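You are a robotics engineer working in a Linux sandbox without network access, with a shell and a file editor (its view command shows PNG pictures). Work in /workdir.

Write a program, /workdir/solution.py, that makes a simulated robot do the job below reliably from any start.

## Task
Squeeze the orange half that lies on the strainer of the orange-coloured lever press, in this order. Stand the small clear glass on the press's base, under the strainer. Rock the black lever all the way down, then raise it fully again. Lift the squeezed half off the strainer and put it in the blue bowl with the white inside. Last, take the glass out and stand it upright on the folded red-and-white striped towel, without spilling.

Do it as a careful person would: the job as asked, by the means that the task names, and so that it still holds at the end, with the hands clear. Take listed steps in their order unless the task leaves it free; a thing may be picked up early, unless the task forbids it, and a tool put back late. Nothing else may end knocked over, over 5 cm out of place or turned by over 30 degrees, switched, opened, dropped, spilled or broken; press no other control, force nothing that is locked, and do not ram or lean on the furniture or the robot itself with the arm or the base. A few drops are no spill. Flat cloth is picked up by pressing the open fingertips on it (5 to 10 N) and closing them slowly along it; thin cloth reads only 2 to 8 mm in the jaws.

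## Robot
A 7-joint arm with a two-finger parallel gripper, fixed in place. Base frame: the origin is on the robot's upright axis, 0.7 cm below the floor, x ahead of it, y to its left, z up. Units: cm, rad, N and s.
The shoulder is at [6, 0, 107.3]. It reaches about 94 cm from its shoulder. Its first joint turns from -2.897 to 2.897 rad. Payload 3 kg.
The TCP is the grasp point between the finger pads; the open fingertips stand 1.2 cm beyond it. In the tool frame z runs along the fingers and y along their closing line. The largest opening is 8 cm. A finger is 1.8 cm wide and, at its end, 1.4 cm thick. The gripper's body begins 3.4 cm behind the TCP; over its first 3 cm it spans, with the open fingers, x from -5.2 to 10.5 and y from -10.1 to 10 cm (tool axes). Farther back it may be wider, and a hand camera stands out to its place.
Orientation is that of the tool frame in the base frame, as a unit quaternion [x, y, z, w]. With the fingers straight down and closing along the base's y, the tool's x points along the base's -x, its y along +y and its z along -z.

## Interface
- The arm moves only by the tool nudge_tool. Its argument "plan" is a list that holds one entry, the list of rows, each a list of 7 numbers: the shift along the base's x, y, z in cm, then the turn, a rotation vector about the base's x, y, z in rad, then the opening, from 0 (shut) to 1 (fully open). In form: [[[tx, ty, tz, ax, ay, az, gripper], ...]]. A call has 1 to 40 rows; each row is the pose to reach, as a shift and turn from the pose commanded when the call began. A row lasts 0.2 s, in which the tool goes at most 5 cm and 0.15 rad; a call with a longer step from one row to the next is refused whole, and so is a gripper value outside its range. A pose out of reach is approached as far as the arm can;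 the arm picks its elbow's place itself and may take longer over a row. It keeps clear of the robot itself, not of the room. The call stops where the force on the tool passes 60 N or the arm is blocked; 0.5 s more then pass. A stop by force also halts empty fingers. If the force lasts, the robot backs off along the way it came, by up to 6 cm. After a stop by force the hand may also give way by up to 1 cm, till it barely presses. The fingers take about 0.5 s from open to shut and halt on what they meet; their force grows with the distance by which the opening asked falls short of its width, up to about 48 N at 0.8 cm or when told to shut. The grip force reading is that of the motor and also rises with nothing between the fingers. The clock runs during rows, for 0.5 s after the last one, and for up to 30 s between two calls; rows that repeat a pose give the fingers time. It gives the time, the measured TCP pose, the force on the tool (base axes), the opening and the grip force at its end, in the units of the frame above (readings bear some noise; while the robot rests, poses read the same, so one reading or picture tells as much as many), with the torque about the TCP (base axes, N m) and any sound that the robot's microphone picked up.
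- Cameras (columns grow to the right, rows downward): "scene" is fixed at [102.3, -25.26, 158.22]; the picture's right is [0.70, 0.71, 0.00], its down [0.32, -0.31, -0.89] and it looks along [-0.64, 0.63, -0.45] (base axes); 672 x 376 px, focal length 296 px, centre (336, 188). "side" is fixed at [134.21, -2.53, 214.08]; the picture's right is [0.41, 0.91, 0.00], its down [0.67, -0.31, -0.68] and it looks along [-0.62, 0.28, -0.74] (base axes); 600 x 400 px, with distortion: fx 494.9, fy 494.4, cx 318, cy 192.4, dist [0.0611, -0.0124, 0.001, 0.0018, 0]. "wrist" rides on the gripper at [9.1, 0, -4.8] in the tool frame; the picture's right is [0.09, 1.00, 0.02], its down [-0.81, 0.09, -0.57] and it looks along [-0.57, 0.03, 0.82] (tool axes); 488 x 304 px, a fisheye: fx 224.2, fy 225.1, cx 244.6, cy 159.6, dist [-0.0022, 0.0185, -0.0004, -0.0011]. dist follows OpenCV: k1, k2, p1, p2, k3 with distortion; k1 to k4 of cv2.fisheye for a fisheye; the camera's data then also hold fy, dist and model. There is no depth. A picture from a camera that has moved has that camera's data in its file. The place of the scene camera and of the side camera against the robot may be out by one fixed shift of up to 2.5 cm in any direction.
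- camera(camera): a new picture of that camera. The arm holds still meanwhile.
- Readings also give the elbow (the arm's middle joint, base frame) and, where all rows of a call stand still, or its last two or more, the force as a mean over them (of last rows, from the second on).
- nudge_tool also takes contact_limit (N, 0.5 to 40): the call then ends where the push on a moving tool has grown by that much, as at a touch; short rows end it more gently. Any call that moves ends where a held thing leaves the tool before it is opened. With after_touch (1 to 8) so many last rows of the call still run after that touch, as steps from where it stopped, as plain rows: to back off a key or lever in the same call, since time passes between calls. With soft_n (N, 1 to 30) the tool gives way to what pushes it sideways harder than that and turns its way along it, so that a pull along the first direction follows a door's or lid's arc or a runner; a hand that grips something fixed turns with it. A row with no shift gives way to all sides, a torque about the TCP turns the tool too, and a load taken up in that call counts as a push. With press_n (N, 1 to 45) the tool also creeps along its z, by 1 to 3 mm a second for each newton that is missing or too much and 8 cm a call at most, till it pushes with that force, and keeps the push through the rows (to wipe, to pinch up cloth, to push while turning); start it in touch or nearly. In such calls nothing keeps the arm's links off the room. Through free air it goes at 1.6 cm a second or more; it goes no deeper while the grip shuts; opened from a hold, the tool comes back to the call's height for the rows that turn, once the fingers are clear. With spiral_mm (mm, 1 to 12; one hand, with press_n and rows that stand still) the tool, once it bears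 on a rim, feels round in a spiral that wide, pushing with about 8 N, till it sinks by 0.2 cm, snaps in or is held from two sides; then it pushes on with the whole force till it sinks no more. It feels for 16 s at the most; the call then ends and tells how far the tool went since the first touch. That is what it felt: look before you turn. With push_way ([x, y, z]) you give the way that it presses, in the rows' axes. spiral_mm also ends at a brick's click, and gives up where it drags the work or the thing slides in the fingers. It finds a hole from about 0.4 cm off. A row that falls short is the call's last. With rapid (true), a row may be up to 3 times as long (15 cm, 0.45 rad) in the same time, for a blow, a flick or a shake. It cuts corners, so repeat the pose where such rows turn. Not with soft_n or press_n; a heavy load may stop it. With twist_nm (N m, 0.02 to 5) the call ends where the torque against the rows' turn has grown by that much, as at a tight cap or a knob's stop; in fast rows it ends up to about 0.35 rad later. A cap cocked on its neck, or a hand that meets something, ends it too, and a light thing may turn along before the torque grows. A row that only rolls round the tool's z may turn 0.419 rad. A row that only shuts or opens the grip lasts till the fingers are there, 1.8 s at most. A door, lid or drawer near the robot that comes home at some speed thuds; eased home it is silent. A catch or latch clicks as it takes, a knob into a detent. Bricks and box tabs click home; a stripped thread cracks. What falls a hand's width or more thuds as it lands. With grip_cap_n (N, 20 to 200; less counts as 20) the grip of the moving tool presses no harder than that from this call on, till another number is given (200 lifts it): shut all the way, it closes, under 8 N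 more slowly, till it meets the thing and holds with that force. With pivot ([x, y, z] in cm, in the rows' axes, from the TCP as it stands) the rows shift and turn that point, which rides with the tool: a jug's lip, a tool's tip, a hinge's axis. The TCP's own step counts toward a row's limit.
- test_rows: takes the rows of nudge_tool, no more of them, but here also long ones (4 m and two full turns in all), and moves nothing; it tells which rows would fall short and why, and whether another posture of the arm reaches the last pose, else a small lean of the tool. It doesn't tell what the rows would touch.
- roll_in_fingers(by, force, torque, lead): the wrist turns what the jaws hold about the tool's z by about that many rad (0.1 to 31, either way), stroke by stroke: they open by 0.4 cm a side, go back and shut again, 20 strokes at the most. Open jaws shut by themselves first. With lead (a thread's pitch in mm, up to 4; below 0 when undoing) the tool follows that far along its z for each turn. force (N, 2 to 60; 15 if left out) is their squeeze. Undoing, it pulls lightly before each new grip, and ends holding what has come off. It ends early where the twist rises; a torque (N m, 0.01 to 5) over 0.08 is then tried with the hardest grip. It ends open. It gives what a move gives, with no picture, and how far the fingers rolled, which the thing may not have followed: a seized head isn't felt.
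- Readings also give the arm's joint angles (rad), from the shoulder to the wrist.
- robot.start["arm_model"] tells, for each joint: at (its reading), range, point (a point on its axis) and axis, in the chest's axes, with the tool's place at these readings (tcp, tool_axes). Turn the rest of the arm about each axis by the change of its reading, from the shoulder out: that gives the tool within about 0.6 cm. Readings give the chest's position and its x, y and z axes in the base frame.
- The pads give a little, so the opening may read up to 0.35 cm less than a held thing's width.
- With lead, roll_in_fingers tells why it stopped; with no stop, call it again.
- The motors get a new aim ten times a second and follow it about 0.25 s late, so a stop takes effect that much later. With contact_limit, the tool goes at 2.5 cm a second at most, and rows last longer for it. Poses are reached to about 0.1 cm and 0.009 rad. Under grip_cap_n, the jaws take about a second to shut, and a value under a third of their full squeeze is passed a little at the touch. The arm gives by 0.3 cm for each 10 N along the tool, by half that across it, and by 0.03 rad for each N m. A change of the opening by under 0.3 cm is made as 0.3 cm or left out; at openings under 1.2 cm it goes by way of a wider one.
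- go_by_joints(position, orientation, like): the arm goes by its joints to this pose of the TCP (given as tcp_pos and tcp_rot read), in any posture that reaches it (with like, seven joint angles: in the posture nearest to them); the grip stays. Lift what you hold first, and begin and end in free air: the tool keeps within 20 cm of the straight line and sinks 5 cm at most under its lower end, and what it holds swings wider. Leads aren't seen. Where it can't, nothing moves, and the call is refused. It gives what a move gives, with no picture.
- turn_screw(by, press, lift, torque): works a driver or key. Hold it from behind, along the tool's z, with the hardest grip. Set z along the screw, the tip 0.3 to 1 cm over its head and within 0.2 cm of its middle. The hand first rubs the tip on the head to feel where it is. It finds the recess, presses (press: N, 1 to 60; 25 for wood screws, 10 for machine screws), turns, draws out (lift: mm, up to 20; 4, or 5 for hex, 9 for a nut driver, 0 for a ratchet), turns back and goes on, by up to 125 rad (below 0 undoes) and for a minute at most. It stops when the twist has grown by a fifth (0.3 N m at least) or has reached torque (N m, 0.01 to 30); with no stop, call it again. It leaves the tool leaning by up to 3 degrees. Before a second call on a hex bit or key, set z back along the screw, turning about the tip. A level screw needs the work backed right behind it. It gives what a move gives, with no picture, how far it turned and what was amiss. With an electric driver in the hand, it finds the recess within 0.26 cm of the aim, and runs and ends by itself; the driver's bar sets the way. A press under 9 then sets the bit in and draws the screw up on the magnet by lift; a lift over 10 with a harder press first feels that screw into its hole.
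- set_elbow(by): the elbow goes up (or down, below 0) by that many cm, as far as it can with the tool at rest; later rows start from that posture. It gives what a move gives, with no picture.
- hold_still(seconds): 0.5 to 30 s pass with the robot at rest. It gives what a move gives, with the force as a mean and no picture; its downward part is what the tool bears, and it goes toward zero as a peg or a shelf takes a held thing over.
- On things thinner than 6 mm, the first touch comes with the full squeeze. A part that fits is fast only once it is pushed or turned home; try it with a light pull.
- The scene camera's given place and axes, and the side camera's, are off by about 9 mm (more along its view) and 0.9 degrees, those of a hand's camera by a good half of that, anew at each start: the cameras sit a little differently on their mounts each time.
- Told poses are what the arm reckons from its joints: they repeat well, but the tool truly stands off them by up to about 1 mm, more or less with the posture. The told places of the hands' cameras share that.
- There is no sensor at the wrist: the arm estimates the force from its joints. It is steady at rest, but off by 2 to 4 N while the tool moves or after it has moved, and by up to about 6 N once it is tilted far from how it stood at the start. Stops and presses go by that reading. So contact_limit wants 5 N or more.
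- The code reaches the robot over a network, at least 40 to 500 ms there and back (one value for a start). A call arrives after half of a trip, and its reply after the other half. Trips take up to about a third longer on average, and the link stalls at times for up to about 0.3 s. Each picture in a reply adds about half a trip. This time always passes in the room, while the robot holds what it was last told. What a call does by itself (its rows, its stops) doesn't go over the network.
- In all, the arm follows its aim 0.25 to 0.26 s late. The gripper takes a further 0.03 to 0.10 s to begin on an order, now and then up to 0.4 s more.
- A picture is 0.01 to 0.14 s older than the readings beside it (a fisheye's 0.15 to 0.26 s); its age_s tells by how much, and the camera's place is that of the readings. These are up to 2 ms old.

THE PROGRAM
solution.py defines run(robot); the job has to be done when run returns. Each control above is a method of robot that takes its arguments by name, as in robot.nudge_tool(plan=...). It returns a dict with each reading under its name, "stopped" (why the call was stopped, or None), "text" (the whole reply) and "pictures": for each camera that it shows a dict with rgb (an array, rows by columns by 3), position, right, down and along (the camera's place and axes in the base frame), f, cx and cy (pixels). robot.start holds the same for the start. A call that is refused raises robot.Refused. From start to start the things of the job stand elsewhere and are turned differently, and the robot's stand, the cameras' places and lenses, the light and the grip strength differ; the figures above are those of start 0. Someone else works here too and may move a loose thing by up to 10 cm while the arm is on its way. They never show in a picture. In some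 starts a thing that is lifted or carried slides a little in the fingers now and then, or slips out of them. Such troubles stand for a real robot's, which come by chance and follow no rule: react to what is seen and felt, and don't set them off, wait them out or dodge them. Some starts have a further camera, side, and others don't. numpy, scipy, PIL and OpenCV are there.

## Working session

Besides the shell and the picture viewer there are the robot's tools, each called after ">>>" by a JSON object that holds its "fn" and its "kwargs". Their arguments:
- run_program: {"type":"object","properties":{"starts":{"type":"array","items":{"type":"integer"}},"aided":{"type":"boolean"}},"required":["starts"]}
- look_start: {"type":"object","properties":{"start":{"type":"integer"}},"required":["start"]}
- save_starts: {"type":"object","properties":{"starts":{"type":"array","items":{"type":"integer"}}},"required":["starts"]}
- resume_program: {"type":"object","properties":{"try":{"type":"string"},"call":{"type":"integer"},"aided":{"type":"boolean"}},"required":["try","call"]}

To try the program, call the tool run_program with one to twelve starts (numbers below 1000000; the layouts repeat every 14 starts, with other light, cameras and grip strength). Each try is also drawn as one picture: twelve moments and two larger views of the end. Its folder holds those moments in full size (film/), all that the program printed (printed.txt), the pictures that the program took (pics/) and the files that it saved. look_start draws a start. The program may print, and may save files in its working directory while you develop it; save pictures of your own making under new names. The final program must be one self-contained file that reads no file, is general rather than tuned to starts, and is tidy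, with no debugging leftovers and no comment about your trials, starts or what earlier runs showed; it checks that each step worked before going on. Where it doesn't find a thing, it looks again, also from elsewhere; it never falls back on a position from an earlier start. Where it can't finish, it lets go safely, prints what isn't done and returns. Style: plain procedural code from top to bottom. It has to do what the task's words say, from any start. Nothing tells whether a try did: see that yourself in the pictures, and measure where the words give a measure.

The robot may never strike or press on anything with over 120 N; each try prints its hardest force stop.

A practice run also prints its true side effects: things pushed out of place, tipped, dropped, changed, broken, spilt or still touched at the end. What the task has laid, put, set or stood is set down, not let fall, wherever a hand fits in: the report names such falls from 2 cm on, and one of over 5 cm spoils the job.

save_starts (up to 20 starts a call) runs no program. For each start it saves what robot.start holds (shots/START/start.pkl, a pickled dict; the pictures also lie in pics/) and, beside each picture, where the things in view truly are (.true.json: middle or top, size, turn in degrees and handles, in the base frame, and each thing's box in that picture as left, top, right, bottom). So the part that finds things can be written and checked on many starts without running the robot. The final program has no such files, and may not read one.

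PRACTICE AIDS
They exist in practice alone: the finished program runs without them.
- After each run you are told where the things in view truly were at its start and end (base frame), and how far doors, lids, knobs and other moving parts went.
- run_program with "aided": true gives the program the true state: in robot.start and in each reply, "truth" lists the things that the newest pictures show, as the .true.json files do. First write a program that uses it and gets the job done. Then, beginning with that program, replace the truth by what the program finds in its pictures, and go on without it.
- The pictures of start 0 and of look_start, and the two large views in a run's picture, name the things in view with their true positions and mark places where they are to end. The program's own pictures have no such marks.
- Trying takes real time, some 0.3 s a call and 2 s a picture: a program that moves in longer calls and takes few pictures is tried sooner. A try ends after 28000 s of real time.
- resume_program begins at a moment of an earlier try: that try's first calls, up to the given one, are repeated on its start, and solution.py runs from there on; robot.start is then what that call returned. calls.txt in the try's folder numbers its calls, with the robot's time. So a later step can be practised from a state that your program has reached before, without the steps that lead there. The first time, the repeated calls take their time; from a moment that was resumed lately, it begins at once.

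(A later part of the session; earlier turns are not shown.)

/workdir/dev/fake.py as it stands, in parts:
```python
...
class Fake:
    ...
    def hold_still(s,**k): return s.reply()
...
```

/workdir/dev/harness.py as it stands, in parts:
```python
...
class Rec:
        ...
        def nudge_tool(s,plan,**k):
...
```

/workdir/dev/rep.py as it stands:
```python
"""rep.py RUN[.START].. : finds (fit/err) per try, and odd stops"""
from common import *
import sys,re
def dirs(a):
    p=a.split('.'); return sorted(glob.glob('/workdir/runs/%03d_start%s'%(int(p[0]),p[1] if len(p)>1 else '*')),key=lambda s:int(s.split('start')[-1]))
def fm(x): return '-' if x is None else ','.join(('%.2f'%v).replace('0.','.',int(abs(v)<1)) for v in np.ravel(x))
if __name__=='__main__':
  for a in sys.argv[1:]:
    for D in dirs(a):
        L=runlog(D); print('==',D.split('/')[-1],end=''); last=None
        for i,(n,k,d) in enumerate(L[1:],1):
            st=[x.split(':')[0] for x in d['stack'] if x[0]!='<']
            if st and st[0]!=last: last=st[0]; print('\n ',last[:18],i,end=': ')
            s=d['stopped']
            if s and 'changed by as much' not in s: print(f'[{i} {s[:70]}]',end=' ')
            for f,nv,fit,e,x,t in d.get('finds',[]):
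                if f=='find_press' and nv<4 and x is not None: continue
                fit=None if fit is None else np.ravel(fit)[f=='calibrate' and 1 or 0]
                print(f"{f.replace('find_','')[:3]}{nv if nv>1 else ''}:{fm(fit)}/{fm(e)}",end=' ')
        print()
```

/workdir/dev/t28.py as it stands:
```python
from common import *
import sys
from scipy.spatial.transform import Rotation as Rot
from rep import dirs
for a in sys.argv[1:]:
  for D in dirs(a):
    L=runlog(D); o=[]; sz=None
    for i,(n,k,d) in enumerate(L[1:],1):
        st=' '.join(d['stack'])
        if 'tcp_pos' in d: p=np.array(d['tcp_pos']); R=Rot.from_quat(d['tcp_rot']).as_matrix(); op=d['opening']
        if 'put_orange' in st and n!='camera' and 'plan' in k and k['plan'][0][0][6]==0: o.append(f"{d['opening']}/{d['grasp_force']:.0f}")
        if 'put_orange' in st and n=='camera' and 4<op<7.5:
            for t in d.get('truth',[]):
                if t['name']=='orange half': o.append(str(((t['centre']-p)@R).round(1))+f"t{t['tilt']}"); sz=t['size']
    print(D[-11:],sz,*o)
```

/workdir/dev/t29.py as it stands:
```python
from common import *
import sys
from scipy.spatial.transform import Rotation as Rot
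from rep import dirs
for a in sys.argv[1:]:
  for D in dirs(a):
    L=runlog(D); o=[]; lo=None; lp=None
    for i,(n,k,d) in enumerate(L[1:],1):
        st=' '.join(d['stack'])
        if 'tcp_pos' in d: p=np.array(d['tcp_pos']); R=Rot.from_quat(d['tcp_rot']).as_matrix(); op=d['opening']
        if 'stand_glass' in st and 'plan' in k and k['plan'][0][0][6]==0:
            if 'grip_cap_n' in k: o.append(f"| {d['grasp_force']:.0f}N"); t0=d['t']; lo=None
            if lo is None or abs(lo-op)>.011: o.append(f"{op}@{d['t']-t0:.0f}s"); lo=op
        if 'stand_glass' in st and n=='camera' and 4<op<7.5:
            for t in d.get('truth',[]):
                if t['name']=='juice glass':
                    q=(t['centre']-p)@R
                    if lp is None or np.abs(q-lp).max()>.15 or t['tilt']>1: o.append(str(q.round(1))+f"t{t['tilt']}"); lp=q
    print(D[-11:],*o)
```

View /workdir/runs/028_start9890/film.png

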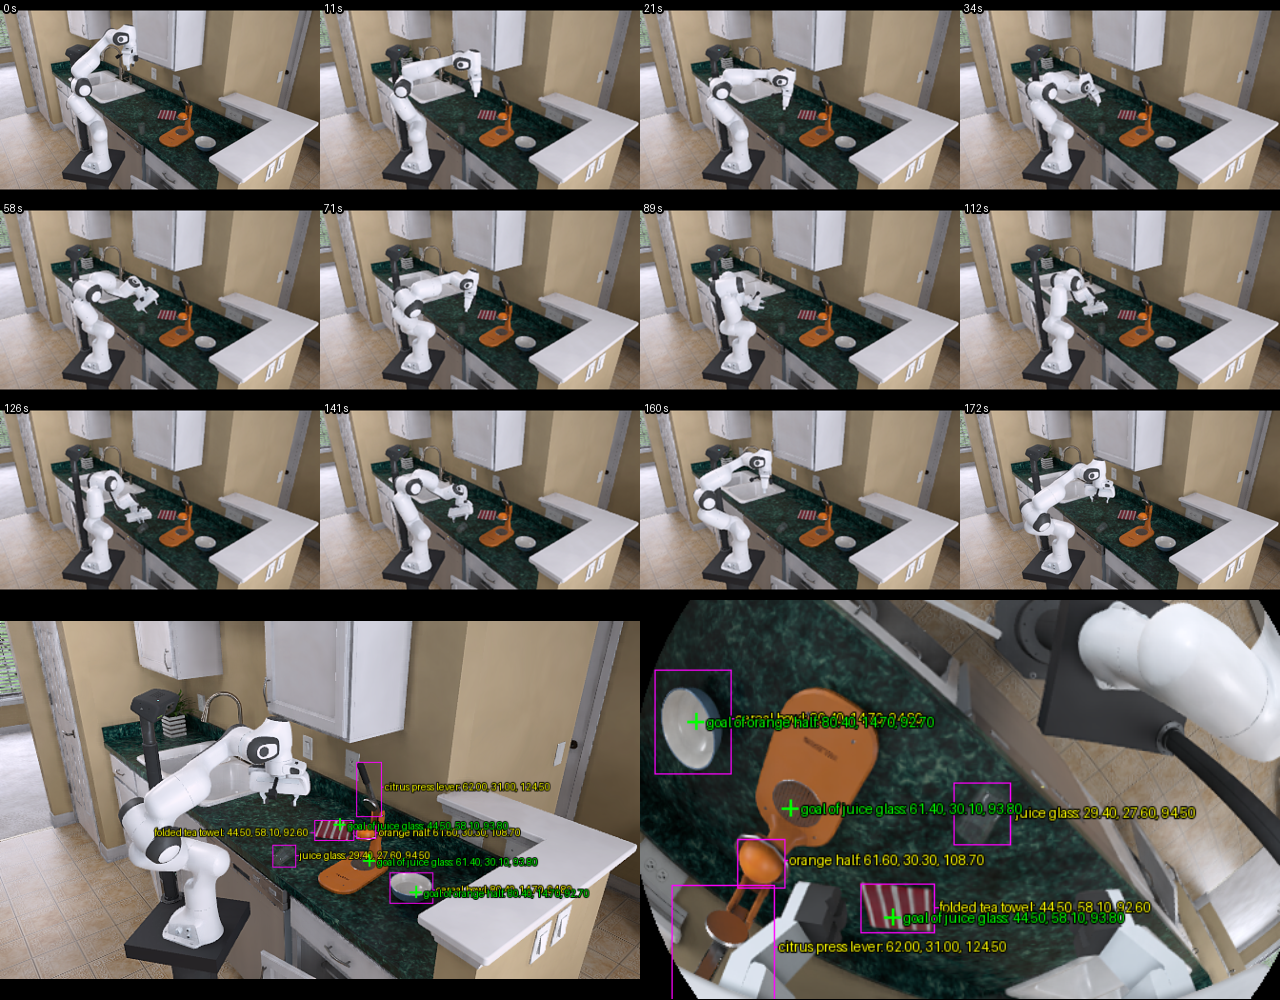

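>>> {"fn": "run_program", "kwargs": {"starts": [5645,9890,223], "aided": true}}

```text
start 5645: the program ran to its end; ended at 273 s after 147 calls; force stops 0; side effects: none; picture: runs/029_start5645/film.png
truly, at the start (base frame, cm): juice glass middle [34.8, 31.0, 94.8], turned -20.0 degrees; citrus press stand top [60.2, 40.3, 92.5], turned -27.0 degrees; citrus press lever middle [60.7, 41.3, 123.2], turned to -62.0 degrees (shut -62.0, open 0.0); orange half middle [60.3, 40.5, 107.4], turned 63.0 degrees; cereal bowl middle [72.2, 21.0, 93.5], turned 19.0 degrees; folded tea towel middle [26.5, 62.8, 91.3], turned 14.0 degrees
truly, at the end (base frame, cm): juice glass middle [26.5, 62.4, 96.4], turned 45.0 degrees; citrus press stand top [60.1, 40.3, 92.5], turned -28.0 degrees; citrus press lever middle [60.7, 41.3, 123.2], turned to -62.0 degrees (shut -62.0, open 0.0); orange half middle [72.2, 21.3, 92.8], turned -2.0 degrees; cereal bowl middle [72.2, 21.2, 93.5], turned 19.0 degrees; folded tea towel middle [26.5, 62.8, 91.3], turned 14.0 degrees
truly, parts that move: citrus press lever turns from -62 (shut) to 0 (open) degrees: -62 at the start, -62 to 0 on the way, -62 at the end; flatware drawer slides from 0 (shut) to 440 (open) mm: 0 at the start, 0 to 0 on the way, 0 at the end; dishwasher start button slides from 0 (shut) to 3 (open) mm: -0 at the start, -0 to -0 on the way, -0 at the end
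Done.
cpu 23

start 9890: the program ran to its end; ended at 294 s after 144 calls; force stops 0; side effects: none; picture: runs/029_start9890/film.png
truly, at the start (base frame, cm): juice glass middle [30.7, 23.4, 96.0], turned -166.0 degrees; citrus press stand top [61.4, 30.1, 93.8], turned -31.0 degrees; citrus press lever middle [62.0, 31.0, 124.5], turned to -62.0 degrees (shut -62.0, open 0.0); orange half middle [61.6, 30.3, 108.7], turned 59.0 degrees; cereal bowl middle [80.4, 14.7, 94.8], turned -50.0 degrees; folded tea towel middle [44.5, 58.1, 92.6], turned -179.0 degrees
truly, at the end (base frame, cm): juice glass middle [43.7, 57.8, 97.7], turned -82.0 degrees; citrus press stand top [61.4, 30.1, 93.8], turned -31.0 degrees; citrus press lever middle [62.0, 31.1, 124.5], turned to -62.0 degrees (shut -62.0, open 0.0); orange half middle [80.3, 14.7, 94.1], turned 35.0 degrees; cereal bowl middle [80.4, 14.8, 94.8], turned -50.0 degrees; folded tea towel middle [44.5, 58.1, 92.6], turned -179.0 degrees; outlet reset button middle [48.0, 84.1, 114.0], slid to -0.0 (shut 0.0, open 0.2); outlet test button middle [46.7, 85.2, 114.0], slid to -0.0 (shut 0.0, open 0.2); citrus press middle [58.5, 25.2, 103.2], turned -31.0 degrees; dishwasher cycle button middle [17.2, 28.4, 81.4], slid to -0.0 (shut 0.0, open 0.3); dishwasher start button middle [26.6, 20.9, 81.4], slid to -0.0 (shut 0.0, open 0.3)
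truly, parts that move: citrus press lever turns from -62 (shut) to 0 (open) degrees: -62 at the start, -62 to 0 on the way, -62 at the end; dishwasher start button slides from 0 (shut) to 3 (open) mm: -0 at the start, -0 to -0 on the way, -0 at the end; dishwasher cycle button slides from 0 (shut) to 3 (open) mm: -0 at the start, -0 to -0 on the way, -0 at the end; flatware drawer slides from 0 (shut) to 440 (open) mm: 0 at the start, 0 to 0 on the way, 0 at the end; outlet reset button slides from 0 (shut) to 2 (open) mm: -0 at the start, -0 to -0 on the way, -0 at the end; outlet test button slides from 0 (shut) to 2 (open) mm: -0 at the start, -0 to -0 on the way, -0 at the end
Done.
cpu 26

start 223: the program ran to its end; ended at 473 s after 213 calls; force stops 0; side effects: none; picture: runs/029_start223/film.png
truly, at the start (base frame, cm): juice glass middle [24.3, 37.7, 95.3], turned 159.0 degrees; citrus press stand top [60.2, 28.5, 92.8], turned -52.0 degrees; citrus press lever middle [61.1, 29.2, 123.6], turned to -62.0 degrees (shut -62.0, open 0.0); orange half middle [60.4, 28.7, 107.8], turned 38.0 degrees; cereal bowl middle [88.9, 11.6, 93.8], turned 48.0 degrees; folded tea towel middle [40.9, 52.1, 91.7], turned -113.0 degrees
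truly, at the end (base frame, cm): juice glass middle [40.8, 52.1, 97.0], turned -166.0 degrees; citrus press stand top [60.2, 28.5, 92.8], turned -52.0 degrees; citrus press lever middle [61.1, 29.2, 123.6], turned to -62.0 degrees (shut -62.0, open 0.0); orange half middle [88.7, 11.9, 93.2], turned 51.0 degrees; cereal bowl middle [88.7, 11.7, 93.8], turned 48.0 degrees; folded tea towel middle [40.9, 52.1, 91.7], turned -113.0 degrees; outlet reset button middle [42.9, 85.1, 113.1], slid to -0.0 (shut 0.0, open 0.2); outlet test button middle [41.6, 86.2, 113.1], slid to -0.0 (shut 0.0, open 0.2); dishwasher cycle button middle [12.0, 29.4, 80.5], slid to -0.0 (shut 0.0, open 0.3); citrus press middle [55.7, 25.0, 102.3], turned -52.0 degrees; dishwasher start button middle [21.4, 21.9, 80.5], slid to -0.0 (shut 0.0, open 0.3)
truly, parts that move: citrus press lever turns from -62 (shut) to 0 (open) degrees: -62 at the start, -62 to -0 on the way, -62 at the end; dishwasher start button slides from 0 (shut) to 3 (open) mm: -0 at the start, -0 to -0 on the way, -0 at the end; flatware drawer slides from 0 (shut) to 440 (open) mm: 56.6 at the start, 56.6 to 56.6 on the way, 56.6 at the end; dishwasher cycle button slides from 0 (shut) to 3 (open) mm: -0 at the start, -0 to -0 on the way, -0 at the end; outlet reset button slides from 0 (shut) to 2 (open) mm: -0 at the start, -0 to -0 on the way, -0 at the end; outlet test button slides from 0 (shut) to 2 (open) mm: -0 at the start, -0 to -0 on the way, -0 at the end
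Done.
cpu 33
```

```bash
cd /workdir/dev && python t28.py 29; python t29.py 29; python show.py 29.5645 62 112 | cut -c1-170; sed -n 60,112p ../runs/028_start5645/calls.txt | tr '\n' ';'; cat exp.py
```

```text
29_start223 [7.2, 7.2, 3.5] 6.18/26 6.18/27 6.18/26 6.18/26 6.54/27 6.48/28 6.39/28 6.39/28 6.39/29 6.39/28 [-0.6 -0.2  0.1]t18 6.36/27
9_start5645 [7.2, 7.2, 3.5] 6.04/29 6.04/29 6.01/29 6.01/29 6.24/29 6.24/29 6.24/28 6.24/29 6.2/27 6.2/26 [-0.8 -0.1  0. ]t19 6.2/27
9_start9890 [7.2, 7.2, 3.5] 6.21/23 6.21/24 6.21/24 6.21/24 6.64/24 6.64/24 6.64/23 6.64/23 6.62/23 6.62/23 [-0.7 -0.   0. ]t21 6.62/23
29_start223 | 60N 6.21@0s 6.3@2s [-3.  -0.1  1.1]t1 6.27@24s | 61N 6.12@0s 6.09@5s [-2.3 -0.1  1.2]t1 | 60N 6.12@0s 6.03@6s [-2.3 -0.   1. ]t1 6.0@30s
9_start5645 | 32N 6.07@0s [-3.   0.   1.1]t0 | 34N 6.11@0s [-3.  0.  1.]t0
9_start9890 | 25N 5.76@0s [-2.8  0.   1.2]t0 | 25N 5.77@0s 5.79@6s [-2.9 -0.   0.9]t0
62 rock_leve:1157>begin_rou:402 go p [-14.7  -1.3  34.6] yp -48 14 F [ 1  3 -4] o 7.99 
63 rock_leve:1157>begin_rou:402 go p [-23.2   1.1  52.1] yp -35 14 F [ 1  0 -1] o 7.99 
64 rock_leve:1157>begin_rou:402 go p [-1.4 -0.6 55.6] yp -36 46 F [ 0  1 -2] o 7.99 
65 rock_leve:1157>begin_rou:402 go p [-0.  -7.  49.4] yp -1 70 F [ 1 -1  1] o 7.99 
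66 rock_leve:1157>begin_rou:402 nu p [ 0.1 -6.9 49.4] yp 1 70 F [ 1 -1  0] o 7.99 
67 rock_leve:1162>feel_towa:353 nu p [-0.  -4.2 41.9] yp 0 70 F [0 2 1] o 7.99 
68 rock_leve:1163>grip:370 nu p [ 0.1 -4.2 41.9] yp 0 70 F [4 4 1] o 2.57 
69 rock_leve:1166>follow:329 nu p [  0.1 -17.1  25.1] yp 1 67 F [9 2 4] o 2.57 
70 rock_leve:1167>glass_str:1146 cam wrist  juice [0.1 0.1 4.3]t0 orange[ 0.   0.1 14.9]t0 lev -12.7
71 rock_leve:1169>press_lev:1132 nu p [  0.1 -17.7  21.3] yp 0 68 F [11  0  4] o 2.57 
72 rock_leve:1169>press_lev:1137 nu p [  0.  -17.7  21.1] yp 0 68 F [9 0 4] o 2.57 
73 rock_leve:1169>press_lev:1137 nu p [  0.  -17.7  20.9] yp -1 68 F [10 -1  4] o 2.57 
74 rock_leve:1169>press_lev:1137 nu p [  0.1 -17.7  20.7] yp -1 68 F [10 -1  4] o 2.57  heard: thud
75 rock_leve:1169>press_lev:1137 nu p [  0.1 -17.7  20.5] yp -1 68 F [9 0 5] o 2.57 
76 rock_leve:1169>press_lev:1137 nu p [  0.  -17.7  20.2] yp -1 68 F [9 0 5] o 2.57 
77 rock_leve:1169>press_lev:1137 nu p [  0.1 -17.7  20. ] yp -1 68 F [10  1  2] o 2.57 
78 rock_leve:1169>press_lev:1137 nu p [  0.  -17.7  19.8] yp -1 68 F [9 1 3] o 2.57 
79 rock_leve:1169>press_lev:1137 nu p [  0.  -17.7  19.6] yp -1 68 F [10  1  3] o 2.57 
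80 rock_leve:1169>press_lev:1137 nu p [  0.  -17.7  19.5] yp -1 68 F [11  1  6] o 2.57 
81 rock_leve:1169>press_lev:1137 nu p [  0.  -17.7  19.5] yp -1 68 F [ 7 -2 10] o 2.57 
82 rock_leve:1170 ho p [  0.  -17.7  19.5] yp -2 68 F [ 7 -1 10] o 2.57 
83 rock_leve:1176>follow:329 nu p [ 0.  -4.8 41.5] yp 0 71 F [ 7 -1  4] o 2.57 
84 rock_leve:1177>open_hand:364 nu p [ 0.  -4.8 41.5] yp 0 71 F [1 1 1] o 7.99 
85 rock_leve:1178>glide:346 nu p [-0.3 -6.7 49.4] yp -1 69 F [ 2  1 -2] o 7.99 
86 put_orang:1295>pick_up_o:1260 go p [ 1.5 -7.8 49. ] yp 7 48 F [ 1 -1 -1] o 7.99 
87 put_orang:1295>pick_up_o:1260 go p [  7.3 -15.4  45.2] yp -3 28 F [ 0  0 -2] o 7.99 
88 put_orang:1295>pick_up_o:1260 go p [  7.3 -15.3  45.2] yp -3 28 F [ 0  1 -2] o 7.99 
89 put_orang:1295>pick_up_o:1260 go p [  0.  -10.7  17.2] yp 0 45 F [ 0  0 -2] o 7.99 
90 put_orang:1295>pick_up_o:1260 nu p [ -0.  -10.7  17.2] yp 0 45 F [-1 -1 -3] o 7.99 
91 put_orang:1295>pick_up_o:1270 nu p [-0.   0.5 17.2] yp 0 45 F [ 0  1 -1] o 7.99 
92 put_orang:1295>pick_up_o:1271 nu p [ 0.   0.3 15.3] yp 0 45 F [2 1 0] o 7.99 in row 17: TOUCH
93 put_orang:1295>pick_up_o:1271 nu p [ 0.   0.3 15.3] yp 0 45 F [1 0 0] o 7.99 in row 3: TOUCH
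94 put_orang:1295>pick_up_o:1272 nu p [ 0.   0.3 15.4] yp 0 45 F [1 0 0] o 7.99 
95 put_orang:1295>pick_up_o:1273 nu p [ 0.   0.3 15.3] yp 0 45 F [2 0 0] o 6.04 
96 put_orang:1295>pick_up_o:1273 nu p [ 0.1  0.3 16.6] yp 0 45 F [ 1  1 -2] o 6.04 
97 put_orang:1295>pick_up_o:1273 nu p [-0.  -3.3 16.5] yp 0 45 F [ 1  1 -3] o 6.01 
98 put_orang:1295>pick_up_o:1273 nu p [ 0.1 -3.3 16.1] yp 0 45 F [-1  0 -3] o 6.01 
99 put_orang:1295>pick_up_o:1273 nu p [ 0.1 -3.3 16. ] yp 0 45 F [-1  0 -2] o 7.99 
100 put_orang:1295>pick_up_o:1273 nu p [-0.  -3.9 14.8] yp 0 45 F [ 2  1 -1] o 7.99 
101 put_orang:1295>pick_up_o:1275 nu p [-0.  -3.9 14.8] yp -1 45 F [ 2  0 -1] o 6.24 
102 put_orang:1295>pick_up_o:1276 nu p [-0.  -3.9 17.3] yp 0 45 F [ 2  1 -4] o 6.24 
103 put_orang:1295>pick_up_o:1276 nu p [  0.  -10.6  17.2] yp 0 45 F [1 1 0] o 6.24 
104 put_orang:1295>deliver:958 nu p [ -0.  -10.6   9.4] yp 0 45 F [ 0  0 -1] o 6.24 
105 put_orang:1295>deliver:958 nu p [ 14.  -14.2   9. ] yp -64 64 F [ 2  1 -2] o 6.2 
106 put_orang:1295>deliver:958 nu p [ 19.3 -11.6   9. ] yp -65 64 F [ 2 -1 -3] o 6.2 
107 put_orang:1295>deliver:958 cam wrist  juice [-0.   0.   4.3]t0 orange[ 20.  -11.4   9.3]t19
108 put_orang:1297>lay_orang:1281 nu p [ 19.3 -11.6   1.7] yp -65 64 F [ 2  2 -2] o 6.2 
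109 put_orang:1297>lay_orang:1283 nu p [ 19.3 -11.6   1.7] yp -64 64 F [ 0  1 -2] o 6.7 
110 put_orang:1297>lay_orang:1286 nu p [ 19.3 -11.5   3.7] yp -64 64 F [ 1 -1 -4] o 6.7 
111 put_orang:1297>lay_orang:1287 nu p [ 19.4 -11.5   3.7] yp -64 64 F [ 1 -1 -4] o 7.99 
112 put_orang:1297>lay_orang:1288 nu p [ 14.  -14.2  15. ] yp -64 64 F [-1  3 -1] o 7.99 
60 102.1 s nudge_tool;61 102.2 s camera;62 105.1 s go_by_joints;63 106.5 s go_by_joints;64 108.0 s go_by_joints;65 109.5 s go_by_joints;66 111.2 s go_by_joints;67 112.2 s nudge_tool;68 116.4 s nudge_tool;69 118.5 s nudge_tool;70 125.5 s nudge_tool;71 125.6 s camera;72 128.2 s nudge_tool;73 129.2 s nudge_tool;74 130.2 s nudge_tool;75 131.1 s nudge_tool;76 132.1 s nudge_tool;77 133.1 s nudge_tool;78 134.1 s nudge_tool;79 135.1 s nudge_tool;80 136.1 s nudge_tool;81 137.1 s nudge_tool;82 138.1 s nudge_tool;83 140.7 s hold_still;84 149.3 s nudge_tool;85 152.0 s nudge_tool;86 154.0 s nudge_tool;87 156.8 s go_by_joints;88 158.8 s go_by_joints;89 159.8 s nudge_tool;90 165.2 s nudge_tool;91 168.9 s nudge_tool;92 170.3 s nudge_tool;93 171.3 s nudge_tool;94 173.2 s nudge_tool;95 174.4 s nudge_tool;96 176.4 s nudge_tool;97 178.1 s nudge_tool;98 180.1 s nudge_tool;99 182.7 s nudge_tool;100 184.7 s nudge_tool;101 186.2 s nudge_tool;102 188.6 s nudge_tool;103 191.2 s nudge_tool;104 194.8 s nudge_tool;105 196.8 s nudge_tool;106 196.9 s camera;107 202.8 s nudge_tool;108 204.8 s nudge_tool;109 206.2 s nudge_tool;110 208.2 s nudge_tool;111 211.8 s nudge_tool;112 211.9 s camera;import sys; sys.path.insert(0,'/workdir/dev')
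from common import *
import sol as S, harness
from sol import *
def setup(robot,run,i):
    L=runlog(run); job=jobat(S,L,i); r=harness.Rec(robot); job['robot']=r; job['held']=None; job['grate']=job['press'][0]; job['false alarms']=0; note(job,robot.start); return job,r
def st(job,tag=''):
    d=job['reading']; print(tag,'t',d['t'],to_local(job['press'],job['pose'][0]).round(2),'o',d['opening'],d['grasp_force'],'F',(np.array(d['ft_force'])@job['press'][1]).round(),(d['stopped'] or '')[:45])
def tr(job,r,n='orange half'):
    r.camera(camera='wrist'); t=r.T[n]; print('   ',n,to_local(job['press'],np.array(t['centre'])).round(2),'tool',to_local(job['pose'],np.array(t['centre'])).round(2),'tilt',t['tilt'])
def done(r): pickle.dump(r.log,open('log.pkl','wb'))
```

```bash
cd /workdir && cat > solution.py <<'E'
def run(robot):
    s=robot.start
    print({k:s.get(k) for k in ('t','tcp_pos','ft_force','opening','grasp_force','stopped')})
    d=robot.hold_still(seconds=0.5)
    print({k:d.get(k) for k in ('t','tcp_pos','ft_force','opening','grasp_force','stopped')})
E
cp solution.py dev/noop.py
```

```text
(no output)
```

>>> {"fn": "resume_program", "kwargs": {"try": "028_start5645", "call": 112}}

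```text
start 5645: the program ran to its end; ended at 213 s after 1 calls; force stops 0; side effects: orange half broken; picture: runs/030_start5645/film.png
truly, at the start (base frame, cm): juice glass middle [34.8, 31.0, 94.8], turned -20.0 degrees; citrus press stand top [60.2, 40.3, 92.5], turned -27.0 degrees; citrus press lever middle [60.7, 41.3, 123.2], turned to -62.0 degrees (shut -62.0, open 0.0); orange half middle [60.3, 40.5, 107.4], turned 63.0 degrees; cereal bowl middle [72.2, 21.0, 93.5], turned 19.0 degrees; folded tea towel middle [26.5, 62.8, 91.3], turned 14.0 degrees
truly, at the end (base frame, cm): juice glass middle [60.3, 40.6, 96.8], turned 23.0 degrees; citrus press stand top [60.2, 40.3, 92.5], turned -27.0 degrees; citrus press lever middle [60.7, 41.3, 123.2], turned to -62.0 degrees (shut -62.0, open 0.0); orange half middle [72.4, 21.2, 92.8], turned -2.0 degrees; cereal bowl middle [72.2, 21.1, 93.5], turned 19.0 degrees; folded tea towel middle [26.5, 62.8, 91.3], turned 14.0 degrees; citrus press middle [57.5, 35.2, 101.9], turned -27.0 degrees; flatware drawer middle [50.6, 38.3, 73.2], slid to 0.0 (shut 0.0, open 44.0)
truly, parts that move: citrus press lever turns from -62 (shut) to 0 (open) degrees: -62 at the start, -62 to -0 on the way, -62 at the end; flatware drawer slides from 0 (shut) to 440 (open) mm: 0 at the start, 0 to 0 on the way, 0 at the end; dishwasher start button slides from 0 (shut) to 3 (open) mm: -0 at the start, -0 to -0 on the way, -0 at the end; dishwasher cycle button slides from 0 (shut) to 3 (open) mm: -0 at the start, -0 to -0 on the way, -0 at the end
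{'t': 211.9, 'tcp_pos': [65.99, 21.29, 107.45], 'ft_force': [0.4, -0.2, -1.3], 'opening': 7.99, 'grasp_force': 0.0, 'stopped': None}
{'t': 213.0, 'tcp_pos': [65.99, 21.29, 107.44], 'ft_force': [0.4, -0.3, -1.2], 'opening': 7.99, 'grasp_force': 0.0, 'stopped': None}
```

>>> {"fn": "resume_program", "kwargs": {"try": "028_start5645", "call": 98}}

```text
start 5645: the program ran to its end; ended at 181 s after 1 calls; force stops 0; side effects: the hand isn't clear of orange half; picture: runs/031_start5645/film.png
truly, at the start (base frame, cm): juice glass middle [34.8, 31.0, 94.8], turned -20.0 degrees; citrus press stand top [60.2, 40.3, 92.5], turned -27.0 degrees; citrus press lever middle [60.7, 41.3, 123.2], turned to -62.0 degrees (shut -62.0, open 0.0); orange half middle [60.3, 40.5, 107.4], turned 63.0 degrees; cereal bowl middle [72.2, 21.0, 93.5], turned 19.0 degrees; folded tea towel middle [26.5, 62.8, 91.3], turned 14.0 degrees
truly, at the end (base frame, cm): juice glass middle [60.3, 40.6, 96.8], turned 23.0 degrees; citrus press stand top [60.2, 40.3, 92.5], turned -27.0 degrees; citrus press lever middle [60.7, 41.3, 123.2], turned to -62.0 degrees (shut -62.0, open 0.0); orange half middle [58.7, 37.3, 108.0], turned 62.0 degrees; cereal bowl middle [72.2, 21.0, 93.5], turned 19.0 degrees; folded tea towel middle [26.5, 62.8, 91.3], turned 14.0 degrees; citrus press middle [57.5, 35.2, 101.9], turned -27.0 degrees; flatware drawer middle [50.6, 38.3, 73.2], slid to 0.0 (shut 0.0, open 44.0)
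truly, parts that move: citrus press lever turns from -62 (shut) to 0 (open) degrees: -62 at the start, -62 to -0 on the way, -62 at the end; flatware drawer slides from 0 (shut) to 440 (open) mm: 0 at the start, 0 to 0 on the way, 0 at the end; dishwasher start button slides from 0 (shut) to 3 (open) mm: -0 at the start, -0 to -0 on the way, -0 at the end; dishwasher cycle button slides from 0 (shut) to 3 (open) mm: -0 at the start, -0 to -0 on the way, -0 at the end
{'t': 180.1, 'tcp_pos': [58.76, 37.44, 108.56], 'ft_force': [3.5, -0.1, -0.9], 'opening': 7.99, 'grasp_force': 0.0, 'stopped': None}
{'t': 181.1, 'tcp_pos': [58.76, 37.44, 108.56], 'ft_force': [3.5, -0.1, -1.1], 'opening': 7.99, 'grasp_force': 0.2, 'stopped': None}
```

>>> {"fn": "resume_program", "kwargs": {"try": "028_start5645", "call": 100}}

```text
start 5645: the program ran to its end; ended at 186 s after 1 calls; force stops 0; side effects: orange half broken; orange half is still touched; picture: runs/032_start5645/film.png
truly, at the start (base frame, cm): juice glass middle [34.8, 31.0, 94.8], turned -20.0 degrees; citrus press stand top [60.2, 40.3, 92.5], turned -27.0 degrees; citrus press lever middle [60.7, 41.3, 123.2], turned to -62.0 degrees (shut -62.0, open 0.0); orange half middle [60.3, 40.5, 107.4], turned 63.0 degrees; cereal bowl middle [72.2, 21.0, 93.5], turned 19.0 degrees; folded tea towel middle [26.5, 62.8, 91.3], turned 14.0 degrees
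truly, at the end (base frame, cm): juice glass middle [60.3, 40.6, 96.8], turned 23.0 degrees; citrus press stand top [60.2, 40.3, 92.5], turned -27.0 degrees; citrus press lever middle [60.7, 41.3, 123.2], turned to -62.0 degrees (shut -62.0, open 0.0); orange half middle [58.6, 37.3, 108.0], turned 62.0 degrees; cereal bowl middle [72.2, 21.0, 93.5], turned 19.0 degrees; folded tea towel middle [26.5, 62.8, 91.3], turned 14.0 degrees; citrus press middle [57.5, 35.2, 101.9], turned -27.0 degrees; flatware drawer middle [50.6, 38.3, 73.2], slid to 0.0 (shut 0.0, open 44.0)
truly, parts that move: citrus press lever turns from -62 (shut) to 0 (open) degrees: -62 at the start, -62 to -62 on the way, -62 at the end; flatware drawer slides from 0 (shut) to 440 (open) mm: 0 at the start, 0 to 0 on the way, 0 at the end
{'t': 184.7, 'tcp_pos': [58.46, 36.95, 107.39], 'ft_force': [2.0, -0.8, -1.9], 'opening': 6.14, 'grasp_force': 29.0, 'stopped': None}
{'t': 185.7, 'tcp_pos': [58.46, 36.95, 107.39], 'ft_force': [1.9, -0.8, -1.9], 'opening': 6.14, 'grasp_force': 28.4, 'stopped': None}
```

>>> {"fn": "resume_program", "kwargs": {"try": "028_start5645", "call": 106}}

```text
start 5645: the program ran to its end; ended at 198 s after 1 calls; force stops 0; side effects: orange half broken; orange half is still touched; picture: runs/033_start5645/film.png
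truly, at the start (base frame, cm): juice glass middle [34.8, 31.0, 94.8], turned -20.0 degrees; citrus press stand top [60.2, 40.3, 92.5], turned -27.0 degrees; citrus press lever middle [60.7, 41.3, 123.2], turned to -62.0 degrees (shut -62.0, open 0.0); orange half middle [60.3, 40.5, 107.4], turned 63.0 degrees; cereal bowl middle [72.2, 21.0, 93.5], turned 19.0 degrees; folded tea towel middle [26.5, 62.8, 91.3], turned 14.0 degrees
truly, at the end (base frame, cm): juice glass middle [60.3, 40.6, 96.8], turned 23.0 degrees; citrus press stand top [60.2, 40.3, 92.5], turned -27.0 degrees; citrus press lever middle [60.7, 41.3, 123.2], turned to -62.0 degrees (shut -62.0, open 0.0); orange half middle [72.6, 21.0, 101.7], turned -1.0 degrees; cereal bowl middle [72.2, 21.0, 93.5], turned 19.0 degrees; folded tea towel middle [26.5, 62.8, 91.3], turned 14.0 degrees; citrus press middle [57.5, 35.2, 101.9], turned -27.0 degrees; flatware drawer middle [50.6, 38.3, 73.2], slid to 0.0 (shut 0.0, open 44.0)
truly, parts that move: citrus press lever turns from -62 (shut) to 0 (open) degrees: -62 at the start, -62 to -62 on the way, -62 at the end; flatware drawer slides from 0 (shut) to 440 (open) mm: 0 at the start, 0 to 0 on the way, 0 at the end
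{'t': 196.9, 'tcp_pos': [72.01, 21.09, 101.44], 'ft_force': [-0.3, 1.2, -2.3], 'opening': 6.11, 'grasp_force': 28.4, 'stopped': None}
{'t': 198.0, 'tcp_pos': [72.0, 21.09, 101.44], 'ft_force': [-0.4, 1.2, -2.3], 'opening': 6.11, 'grasp_force': 28.5, 'stopped': None}
```

```bash
cd /workdir && cat > solution.py <<'E'
def run(robot):
    s=robot.start
    print({k:s.get(k) for k in ('t','tcp_pos','ft_force','opening','grasp_force','stopped')})
    d=robot.nudge_tool(plan=[[[0,0,0,0,0,0,0]]*6],grip_cap_n=26)
    print(d['text'])
    for i in range(3):
        d=robot.hold_still(seconds=0.5)
        print({k:d.get(k) for k in ('t','tcp_pos','ft_force','opening','grasp_force','stopped')})
    d=robot.camera(camera='wrist'); print([t for t in d['truth'] if 'orange' in t['name']])
E
cd dev; python t28.py 17 18 21 24 25 | cut -c1-150
```

```text
017_start14 [7.2, 7.2, 3.5] 6.21/28 6.21/29 6.21/28 6.21/28 6.57/28 6.57/28 6.57/28 6.57/28 6.57/27 [-0.8  0.1 -0.1]t19 6.57/27
017_start15 [7.2, 7.2, 3.5] 6.29/24 6.29/24 6.29/23 6.29/24 6.63/24 6.63/24 6.63/24 6.63/24 6.63/25 [-1.   0.  -0.1]t19 6.63/24
017_start16 None
017_start19 [7.2, 7.2, 3.5] 6.3/22 6.3/21 6.3/22 6.3/22 6.66/22 6.66/22 6.66/21 6.66/21 6.66/21 [-0.9  0.1 -0.1]t19 6.66/22
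017_start20 None
017_start21 None
017_start22 [7.2, 7.2, 3.5] 6.28/27 6.28/28 6.28/27 6.28/28 6.64/26 6.64/26 6.56/26 6.56/26 6.56/26 [-1.   0.1  0.1]t19 6.56/26
017_start23 [7.2, 7.2, 3.5] 6.22/27 6.22/27 6.22/26 6.22/27 6.43/27 6.43/28 6.43/28 6.43/28 6.43/28 [-0.8  0.1 -0.2]t27 6.43/27
017_start24 [7.2, 7.2, 3.5] 6.2/27 6.2/27 6.2/28 6.2/27 6.55/29 6.55/29 6.55/29 6.55/29 6.55/29 [-0.9  0.1 -0.1]t19 6.55/29
017_start25 [7.2, 7.2, 3.5] 6.25/26 6.25/26 6.25/26 6.25/26 6.47/26 6.47/26 6.47/25 6.47/26 6.47/26 [-0.9  0.  -0.1]t19 6.47/26
017_start27 [7.2, 7.2, 3.5] 6.14/27 6.14/28 6.14/27 6.14/27 6.63/26 6.63/26 6.63/26 6.63/26 6.63/26 [-0.6 -0.  -0.2]t19 6.63/26
017_start32 [7.2, 7.2, 3.5] 6.19/27 6.19/28 6.19/27 6.19/28 6.55/26 6.55/26 6.55/26 6.55/26 6.55/26 [-0.9 -0.1 -0.1]t11 6.55/26
018_start16 [7.2, 7.2, 3.5] 6.18/28 6.18/28 6.18/28 6.18/28 6.56/26 6.56/26 6.56/26 6.56/26 6.56/26 [-0.8  0.1 -0.1]t19 6.56/26
018_start20 [7.2, 7.2, 3.5] 6.19/29 6.19/29 6.19/30 6.19/29 6.56/27 6.56/27 6.56/28 6.56/27 6.56/27 [-0.8 -0.  -0.2]t19 6.56/28
018_start21 [7.2, 7.2, 3.5] 6.21/27 6.21/27 6.21/27 6.21/27 6.62/27 6.62/26 6.62/26 6.62/26 6.62/26 [-0.8  0.  -0.2]t19 6.62/26
018_start26 [7.2, 7.2, 3.5] 6.32/25 6.32/24 6.32/24 6.32/25 6.63/29 6.67/29 6.67/29 6.55/30 6.55/30 [-1.  -0.   0.4]t25 6.55/29
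018_start28 [7.2, 7.2, 3.5] 6.2/28 6.2/28 6.2/28 6.2/28 6.59/27 6.59/27 6.59/27 6.59/26 6.59/27 [-0.7 -0.  -0.1]t19 6.59/27
018_start29 [7.2, 7.2, 3.5] 6.23/27 6.23/26 6.23/26 6.23/27 6.61/26 6.61/26 6.61/26 6.61/26 6.58/25 [-0.9  0.1  0.1]t20 6.58/25
018_start30 [7.2, 7.2, 3.5] 6.21/26 6.21/26 6.21/26 6.21/27 6.63/26 6.63/25 6.63/26 6.63/25 6.63/25 [-0.8  0.  -0.1]t19 6.63/26
018_start31 [7.2, 7.2, 3.5] 6.17/27 6.17/26 6.17/26 6.17/26 6.6/25 6.6/25 6.6/25 6.6/25 6.6/25 [-0.8 -0.1 -0.4]t19 6.6/24
018_start33 [7.2, 7.2, 3.5] 6.22/26 6.22/25 6.22/25 6.22/25 6.62/24 6.62/24 6.62/24 6.62/25 6.62/24 [-0.8 -0.  -0.2]t19 6.62/25
018_start34 [7.2, 7.2, 3.5] 6.28/20 6.28/19 6.28/19 6.28/20 6.67/19 6.67/20 6.67/19 6.67/19 6.67/19 [-0.9  0.  -0.1]t19 6.67/19
018_start35 [7.2, 7.2, 3.5] 6.17/28 6.17/28 6.01/27 6.01/26 6.54/29 6.54/28 6.54/28 6.54/28 6.54/28 [-0.9  0.  -0.3]t19 6.53/27
018_start40 [7.2, 7.2, 3.5] 6.23/22 6.23/21 6.23/21 6.23/21 6.58/22 6.58/22 6.58/22 6.58/22 6.58/23 [-0.8  0.  -0.1]t19 6.58/22
021_start16 [7.2, 7.2, 3.5] 6.18/28 6.18/28 6.18/28 6.18/28 6.56/26 6.56/26 6.56/26 6.56/26 6.56/26 [-0.8  0.  -0.2]t20 6.56/26
021_start26 None 6.28/29 6.28/29 6.28/30 6.28/29 6.63/27 6.63/27 6.63/27 6.63/27 5.11/0
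021_start36 [7.2, 7.2, 3.5] 6.18/27 6.18/27 6.1/26 6.1/26 6.1/26 6.55/28 6.55/27 6.51/28 6.51/27 6.51/27 [-0.6  0.  -0.3]t19 6.51/27
021_start37 None 6.15/28 6.15/30 6.15/29 6.15/28 6.46/30 6.44/29 6.44/29 1.51/0
021_start38 [7.2, 7.2, 3.5] 6.2/26 6.2/26 6.2/26 6.2/26 6.6/26 6.6/26 6.6/25 6.6/26 6.6/26 [-0.9 -0.1 -0.2]t19 6.6/27
021_start39 [7.2, 7.2, 3.5] 6.19/26 6.19/26 6.19/26 6.19/26 6.51/26 6.51/26 6.51/25 6.51/25 6.51/25 [-0.9  0.  -0. ]t19 6.51/25
021_start41 [7.2, 7.2, 3.5] 6.2/26 6.2/27 6.2/26 6.2/27 6.6/26 6.6/26 6.6/26 6.6/25 6.6/26 [-0.8 -0.1 -0.2]t19 6.6/26
021_start42 [7.2, 7.2, 3.5] 6.17/25 6.17/25 6.17/26 6.17/25 6.63/25 6.63/26 6.63/25 6.63/25 6.63/25 [-0.7 -0.1 -0.1]t19 6.63/25
021_start43 [7.2, 7.2, 3.5] 6.23/27 6.23/26 6.23/26 6.23/27 6.62/26 6.62/26 6.62/27 6.62/26 6.53/29 [-0.8 -0.2  0.1]t20 6.53/29
021_start44 [7.2, 7.2, 3.5] 6.21/28 6.21/28 6.21/27 6.21/28 6.6/27 6.6/27 6.6/27 6.6/27 6.6/27 [-0.9 -0.  -0.1]t19 6.6/27
021_start45 [7.2, 7.2, 3.5] 6.24/23 6.24/22 6.24/23 6.24/22 6.63/21 6.63/22 6.63/22 6.63/22 6.63/22 [-1.  -0.  -0.2]t19 6.63/21
021_start46 [7.2, 7.2, 3.5] 6.2/27 6.2/28 6.2/27 6.2/28 6.62/28 5.76/28 5.76/29 5.76/29 5.76/28 [ 0.4 -0.   1.5]t14 5.76/29
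024_start51 [7.2, 7.2, 3.5] 6.19/29 6.16/29 6.16/28 6.16/29 6.54/26 6.54/26 6.54/27 6.54/26 6.44/29 6.44/28 [-0.9 -0.1  0.2]t36 6.4/28
024_start54 [7.2, 7.2, 3.5] 6.24/27 6.24/28 6.24/27 6.24/27 6.61/28 6.61/27 6.61/27 6.61/27 6.61/27 6.61/26 [-0.9  0.1 -0. ]t19 6.61/27
024_start55 [7.2, 7.2, 3.5] 6.17/24 1.89/2 0.0/14 0.0/13 0.0/14 0.0/9 0.0/10 0.0/10 6.2/25 3.16/4 0.0/8 0.0/7 0.0/31 0.0/30 0.0/30 6.2/24 6.2/26 6.2/2
024_start56 [7.2, 7.2, 3.5] 6.18/24 6.18/24 6.18/24 6.18/24 6.65/22 6.65/23 6.65/23 6.65/23 6.65/23 6.65/23 [-0.7  0.1 -0.4]t19 6.65/22
024_start57 [7.2, 7.2, 3.5] 6.29/25 6.29/25 6.29/25 6.29/25 6.67/25 6.67/25 6.67/25 6.67/25 6.67/26 6.67/25 [-0.8  0.1  0. ]t18 6.67/26
024_start58 [7.2, 7.2, 3.5] 6.1/30 6.1/30 6.1/31 6.1/30 6.4/30 6.4/30 6.4/30 6.4/30 6.4/29 6.4/30 [-0.8  0.  -0.2]t19 6.4/30
024_start59 [7.2, 7.2, 3.5] 6.19/26 6.19/26 6.19/27 6.19/27 6.46/26 6.46/26 6.46/26 6.46/26 6.46/25 6.46/25 [-0.8 -0.  -0.3]t19 6.46/26
024_start60 [7.2, 7.2, 3.5] 6.19/28 6.19/29 6.19/28 6.19/28 6.59/26 6.59/26 6.59/26 6.59/27 6.59/26 6.59/27 [-0.9 -0.  -0.2]t11 6.59/27
024_start61 [7.2, 7.2, 3.5] 6.21/28 6.21/27 6.21/28 6.21/27 6.6/26 6.6/26 6.6/26 6.6/27 6.6/26 6.6/26 [-0.9  0.1 -0.2]t12 6.6/26
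024_start62 [7.2, 7.2, 3.5] 6.19/28 6.19/28 6.19/28 6.19/28 6.6/26 6.6/26 6.6/26 6.55/25 6.55/24 6.55/24 [-0.6 -0.2  0. ]t18 6.55/24
024_start63 [7.2, 7.2, 3.5] 6.2/30 6.2/30 6.2/30 6.2/30 6.4/30 6.4/29 6.4/30 6.4/30 6.4/30 6.4/29 [-1.   0.  -0.2]t19 6.4/30
024_start64 [7.2, 7.2, 3.5] 6.24/29 6.24/28 6.24/28 6.24/28 6.62/26 6.62/27 6.62/26 6.62/27 6.62/27 [-0.9  0.  -0.1]t19 6.62/27
025_start65 [7.2, 7.2, 3.5] 6.19/27 6.19/27 6.19/26 6.19/27 6.63/26 6.63/25 6.63/25 6.63/25 6.63/25 6.63/25 [-0.8  0.  -0.2]t35 6.63/25 6.63/25 6.63/2
025_start66 [7.2, 7.2, 3.5] 6.22/22 6.22/22 6.22/22 6.22/22 6.62/22 6.62/22 6.62/22 6.62/23 6.62/22 6.62/22 [-0.8 -0.  -0.2]t19 6.62/23 6.62/23 6.62/2
025_start67 [7.2, 7.2, 3.5] 6.21/25 6.12/22 6.12/22 6.12/22 6.12/22 6.55/24 6.55/24 6.55/24 6.51/23 6.51/23 [-0.6  0.2 -0.1]t34 6.46/22 [-0.6  0.2  0.
025_start68 [7.2, 7.2, 3.5] 6.19/26 6.19/27 6.19/27 6.19/27 6.58/26 6.58/25 6.58/26 6.58/26 6.58/26 6.58/26 [-0.9 -0.  -0.2]t19 6.58/26 6.58/26 6.58/2
025_start69 [7.2, 7.2, 3.5] 6.21/28 6.21/28 6.21/27 6.21/27 6.57/28 6.57/27 6.57/28 6.46/29 6.4/26 [-0.7  0.4  0.5]t22 6.4/26 6.4/27 6.4/26 [-0.6  0.4
025_start70 [7.2, 7.2, 3.5] 6.16/28 6.16/29 6.16/28 6.16/28 6.52/28 6.52/28 6.52/28 6.52/27 6.52/28 6.52/27 [-0.7  0.  -0.2]t18 6.52/27 6.52/28 6.52/2
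```

>>> {"fn": "resume_program", "kwargs": {"try": "028_start5645", "call": 99, "aided": true}}

```text
start 5645: the program ran to its end; ended at 188 s after 5 calls; force stops 0; side effects: orange half is still touched; picture: runs/034_start5645/film.png
truly, at the start (base frame, cm): juice glass middle [34.8, 31.0, 94.8], turned -20.0 degrees; citrus press stand top [60.2, 40.3, 92.5], turned -27.0 degrees; citrus press lever middle [60.7, 41.3, 123.2], turned to -62.0 degrees (shut -62.0, open 0.0); orange half middle [60.3, 40.5, 107.4], turned 63.0 degrees; cereal bowl middle [72.2, 21.0, 93.5], turned 19.0 degrees; folded tea towel middle [26.5, 62.8, 91.3], turned 14.0 degrees
truly, at the end (base frame, cm): juice glass middle [60.3, 40.6, 96.8], turned 23.0 degrees; citrus press stand top [60.2, 40.3, 92.5], turned -27.0 degrees; citrus press lever middle [60.7, 41.3, 123.2], turned to -62.0 degrees (shut -62.0, open 0.0); orange half middle [58.6, 37.3, 108.0], turned 62.0 degrees; cereal bowl middle [72.2, 21.0, 93.5], turned 19.0 degrees; folded tea towel middle [26.5, 62.8, 91.3], turned 14.0 degrees; citrus press middle [57.5, 35.2, 101.9], turned -27.0 degrees; flatware drawer middle [50.6, 38.3, 73.2], slid to 0.0 (shut 0.0, open 44.0)
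truly, parts that move: citrus press lever turns from -62 (shut) to 0 (open) degrees: -62 at the start, -62 to -62 on the way, -62 at the end; flatware drawer slides from 0 (shut) to 440 (open) mm: 0 at the start, 0 to 0 on the way, 0 at the end
{'t': 182.7, 'tcp_pos': [58.46, 36.94, 107.39], 'ft_force': [1.2, -1.0, -2.0], 'opening': 7.99, 'grasp_force': 0.0, 'stopped': None}
t: 184.8
tcp_pos: [58.46, 36.95, 107.4]
tcp_rot: [-0.479, 0.791, 0.199, 0.326]
ft_force: [2.0, -2.4, -2.6]
mean force: [1.64, -1.54, -2.27]
torque: [0.24, 0.08, 0.22]
opening: 6.47
grasp_force: 23.3
joint angles: [0.742, 0.086, -0.12, 2.149, 1.093, 0.377, -1.398]
elbow: [14.7, 6.61, 138.1]
joints allow a turn about the tool's z of: [3.491, -2.269]
chest position: [-0.02, 0.01, 107.3]
chest axes: [[1.0, 0.0, 0.0], [0.0, 1.0, 0.0], [0.0, 0.0, 1.0]]
{'t': 185.9, 'tcp_pos': [58.46, 36.95, 107.4], 'ft_force': [2.0, -2.3, -2.6], 'opening': 6.47, 'grasp_force': 23.4, 'stopped': None}
{'t': 187.0, 'tcp_pos': [58.46, 36.95, 107.4], 'ft_force': [2.1, -2.4, -2.6], 'opening': 6.47, 'grasp_force': 23.8, 'stopped': None}
{'t': 188.1, 'tcp_pos': [58.46, 36.95, 107.4], 'ft_force': [2.0, -2.3, -2.5], 'opening': 6.47, 'grasp_force': 23.8, 'stopped': None}
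[{'name': 'orange half', 'centre': [58.6, 37.3, 108.0], 'size': [7.2, 7.2, 3.5], 'yaw': 62.0, 'tilt': 0, 'foot_top_z': [106.3, 109.8]}]
```

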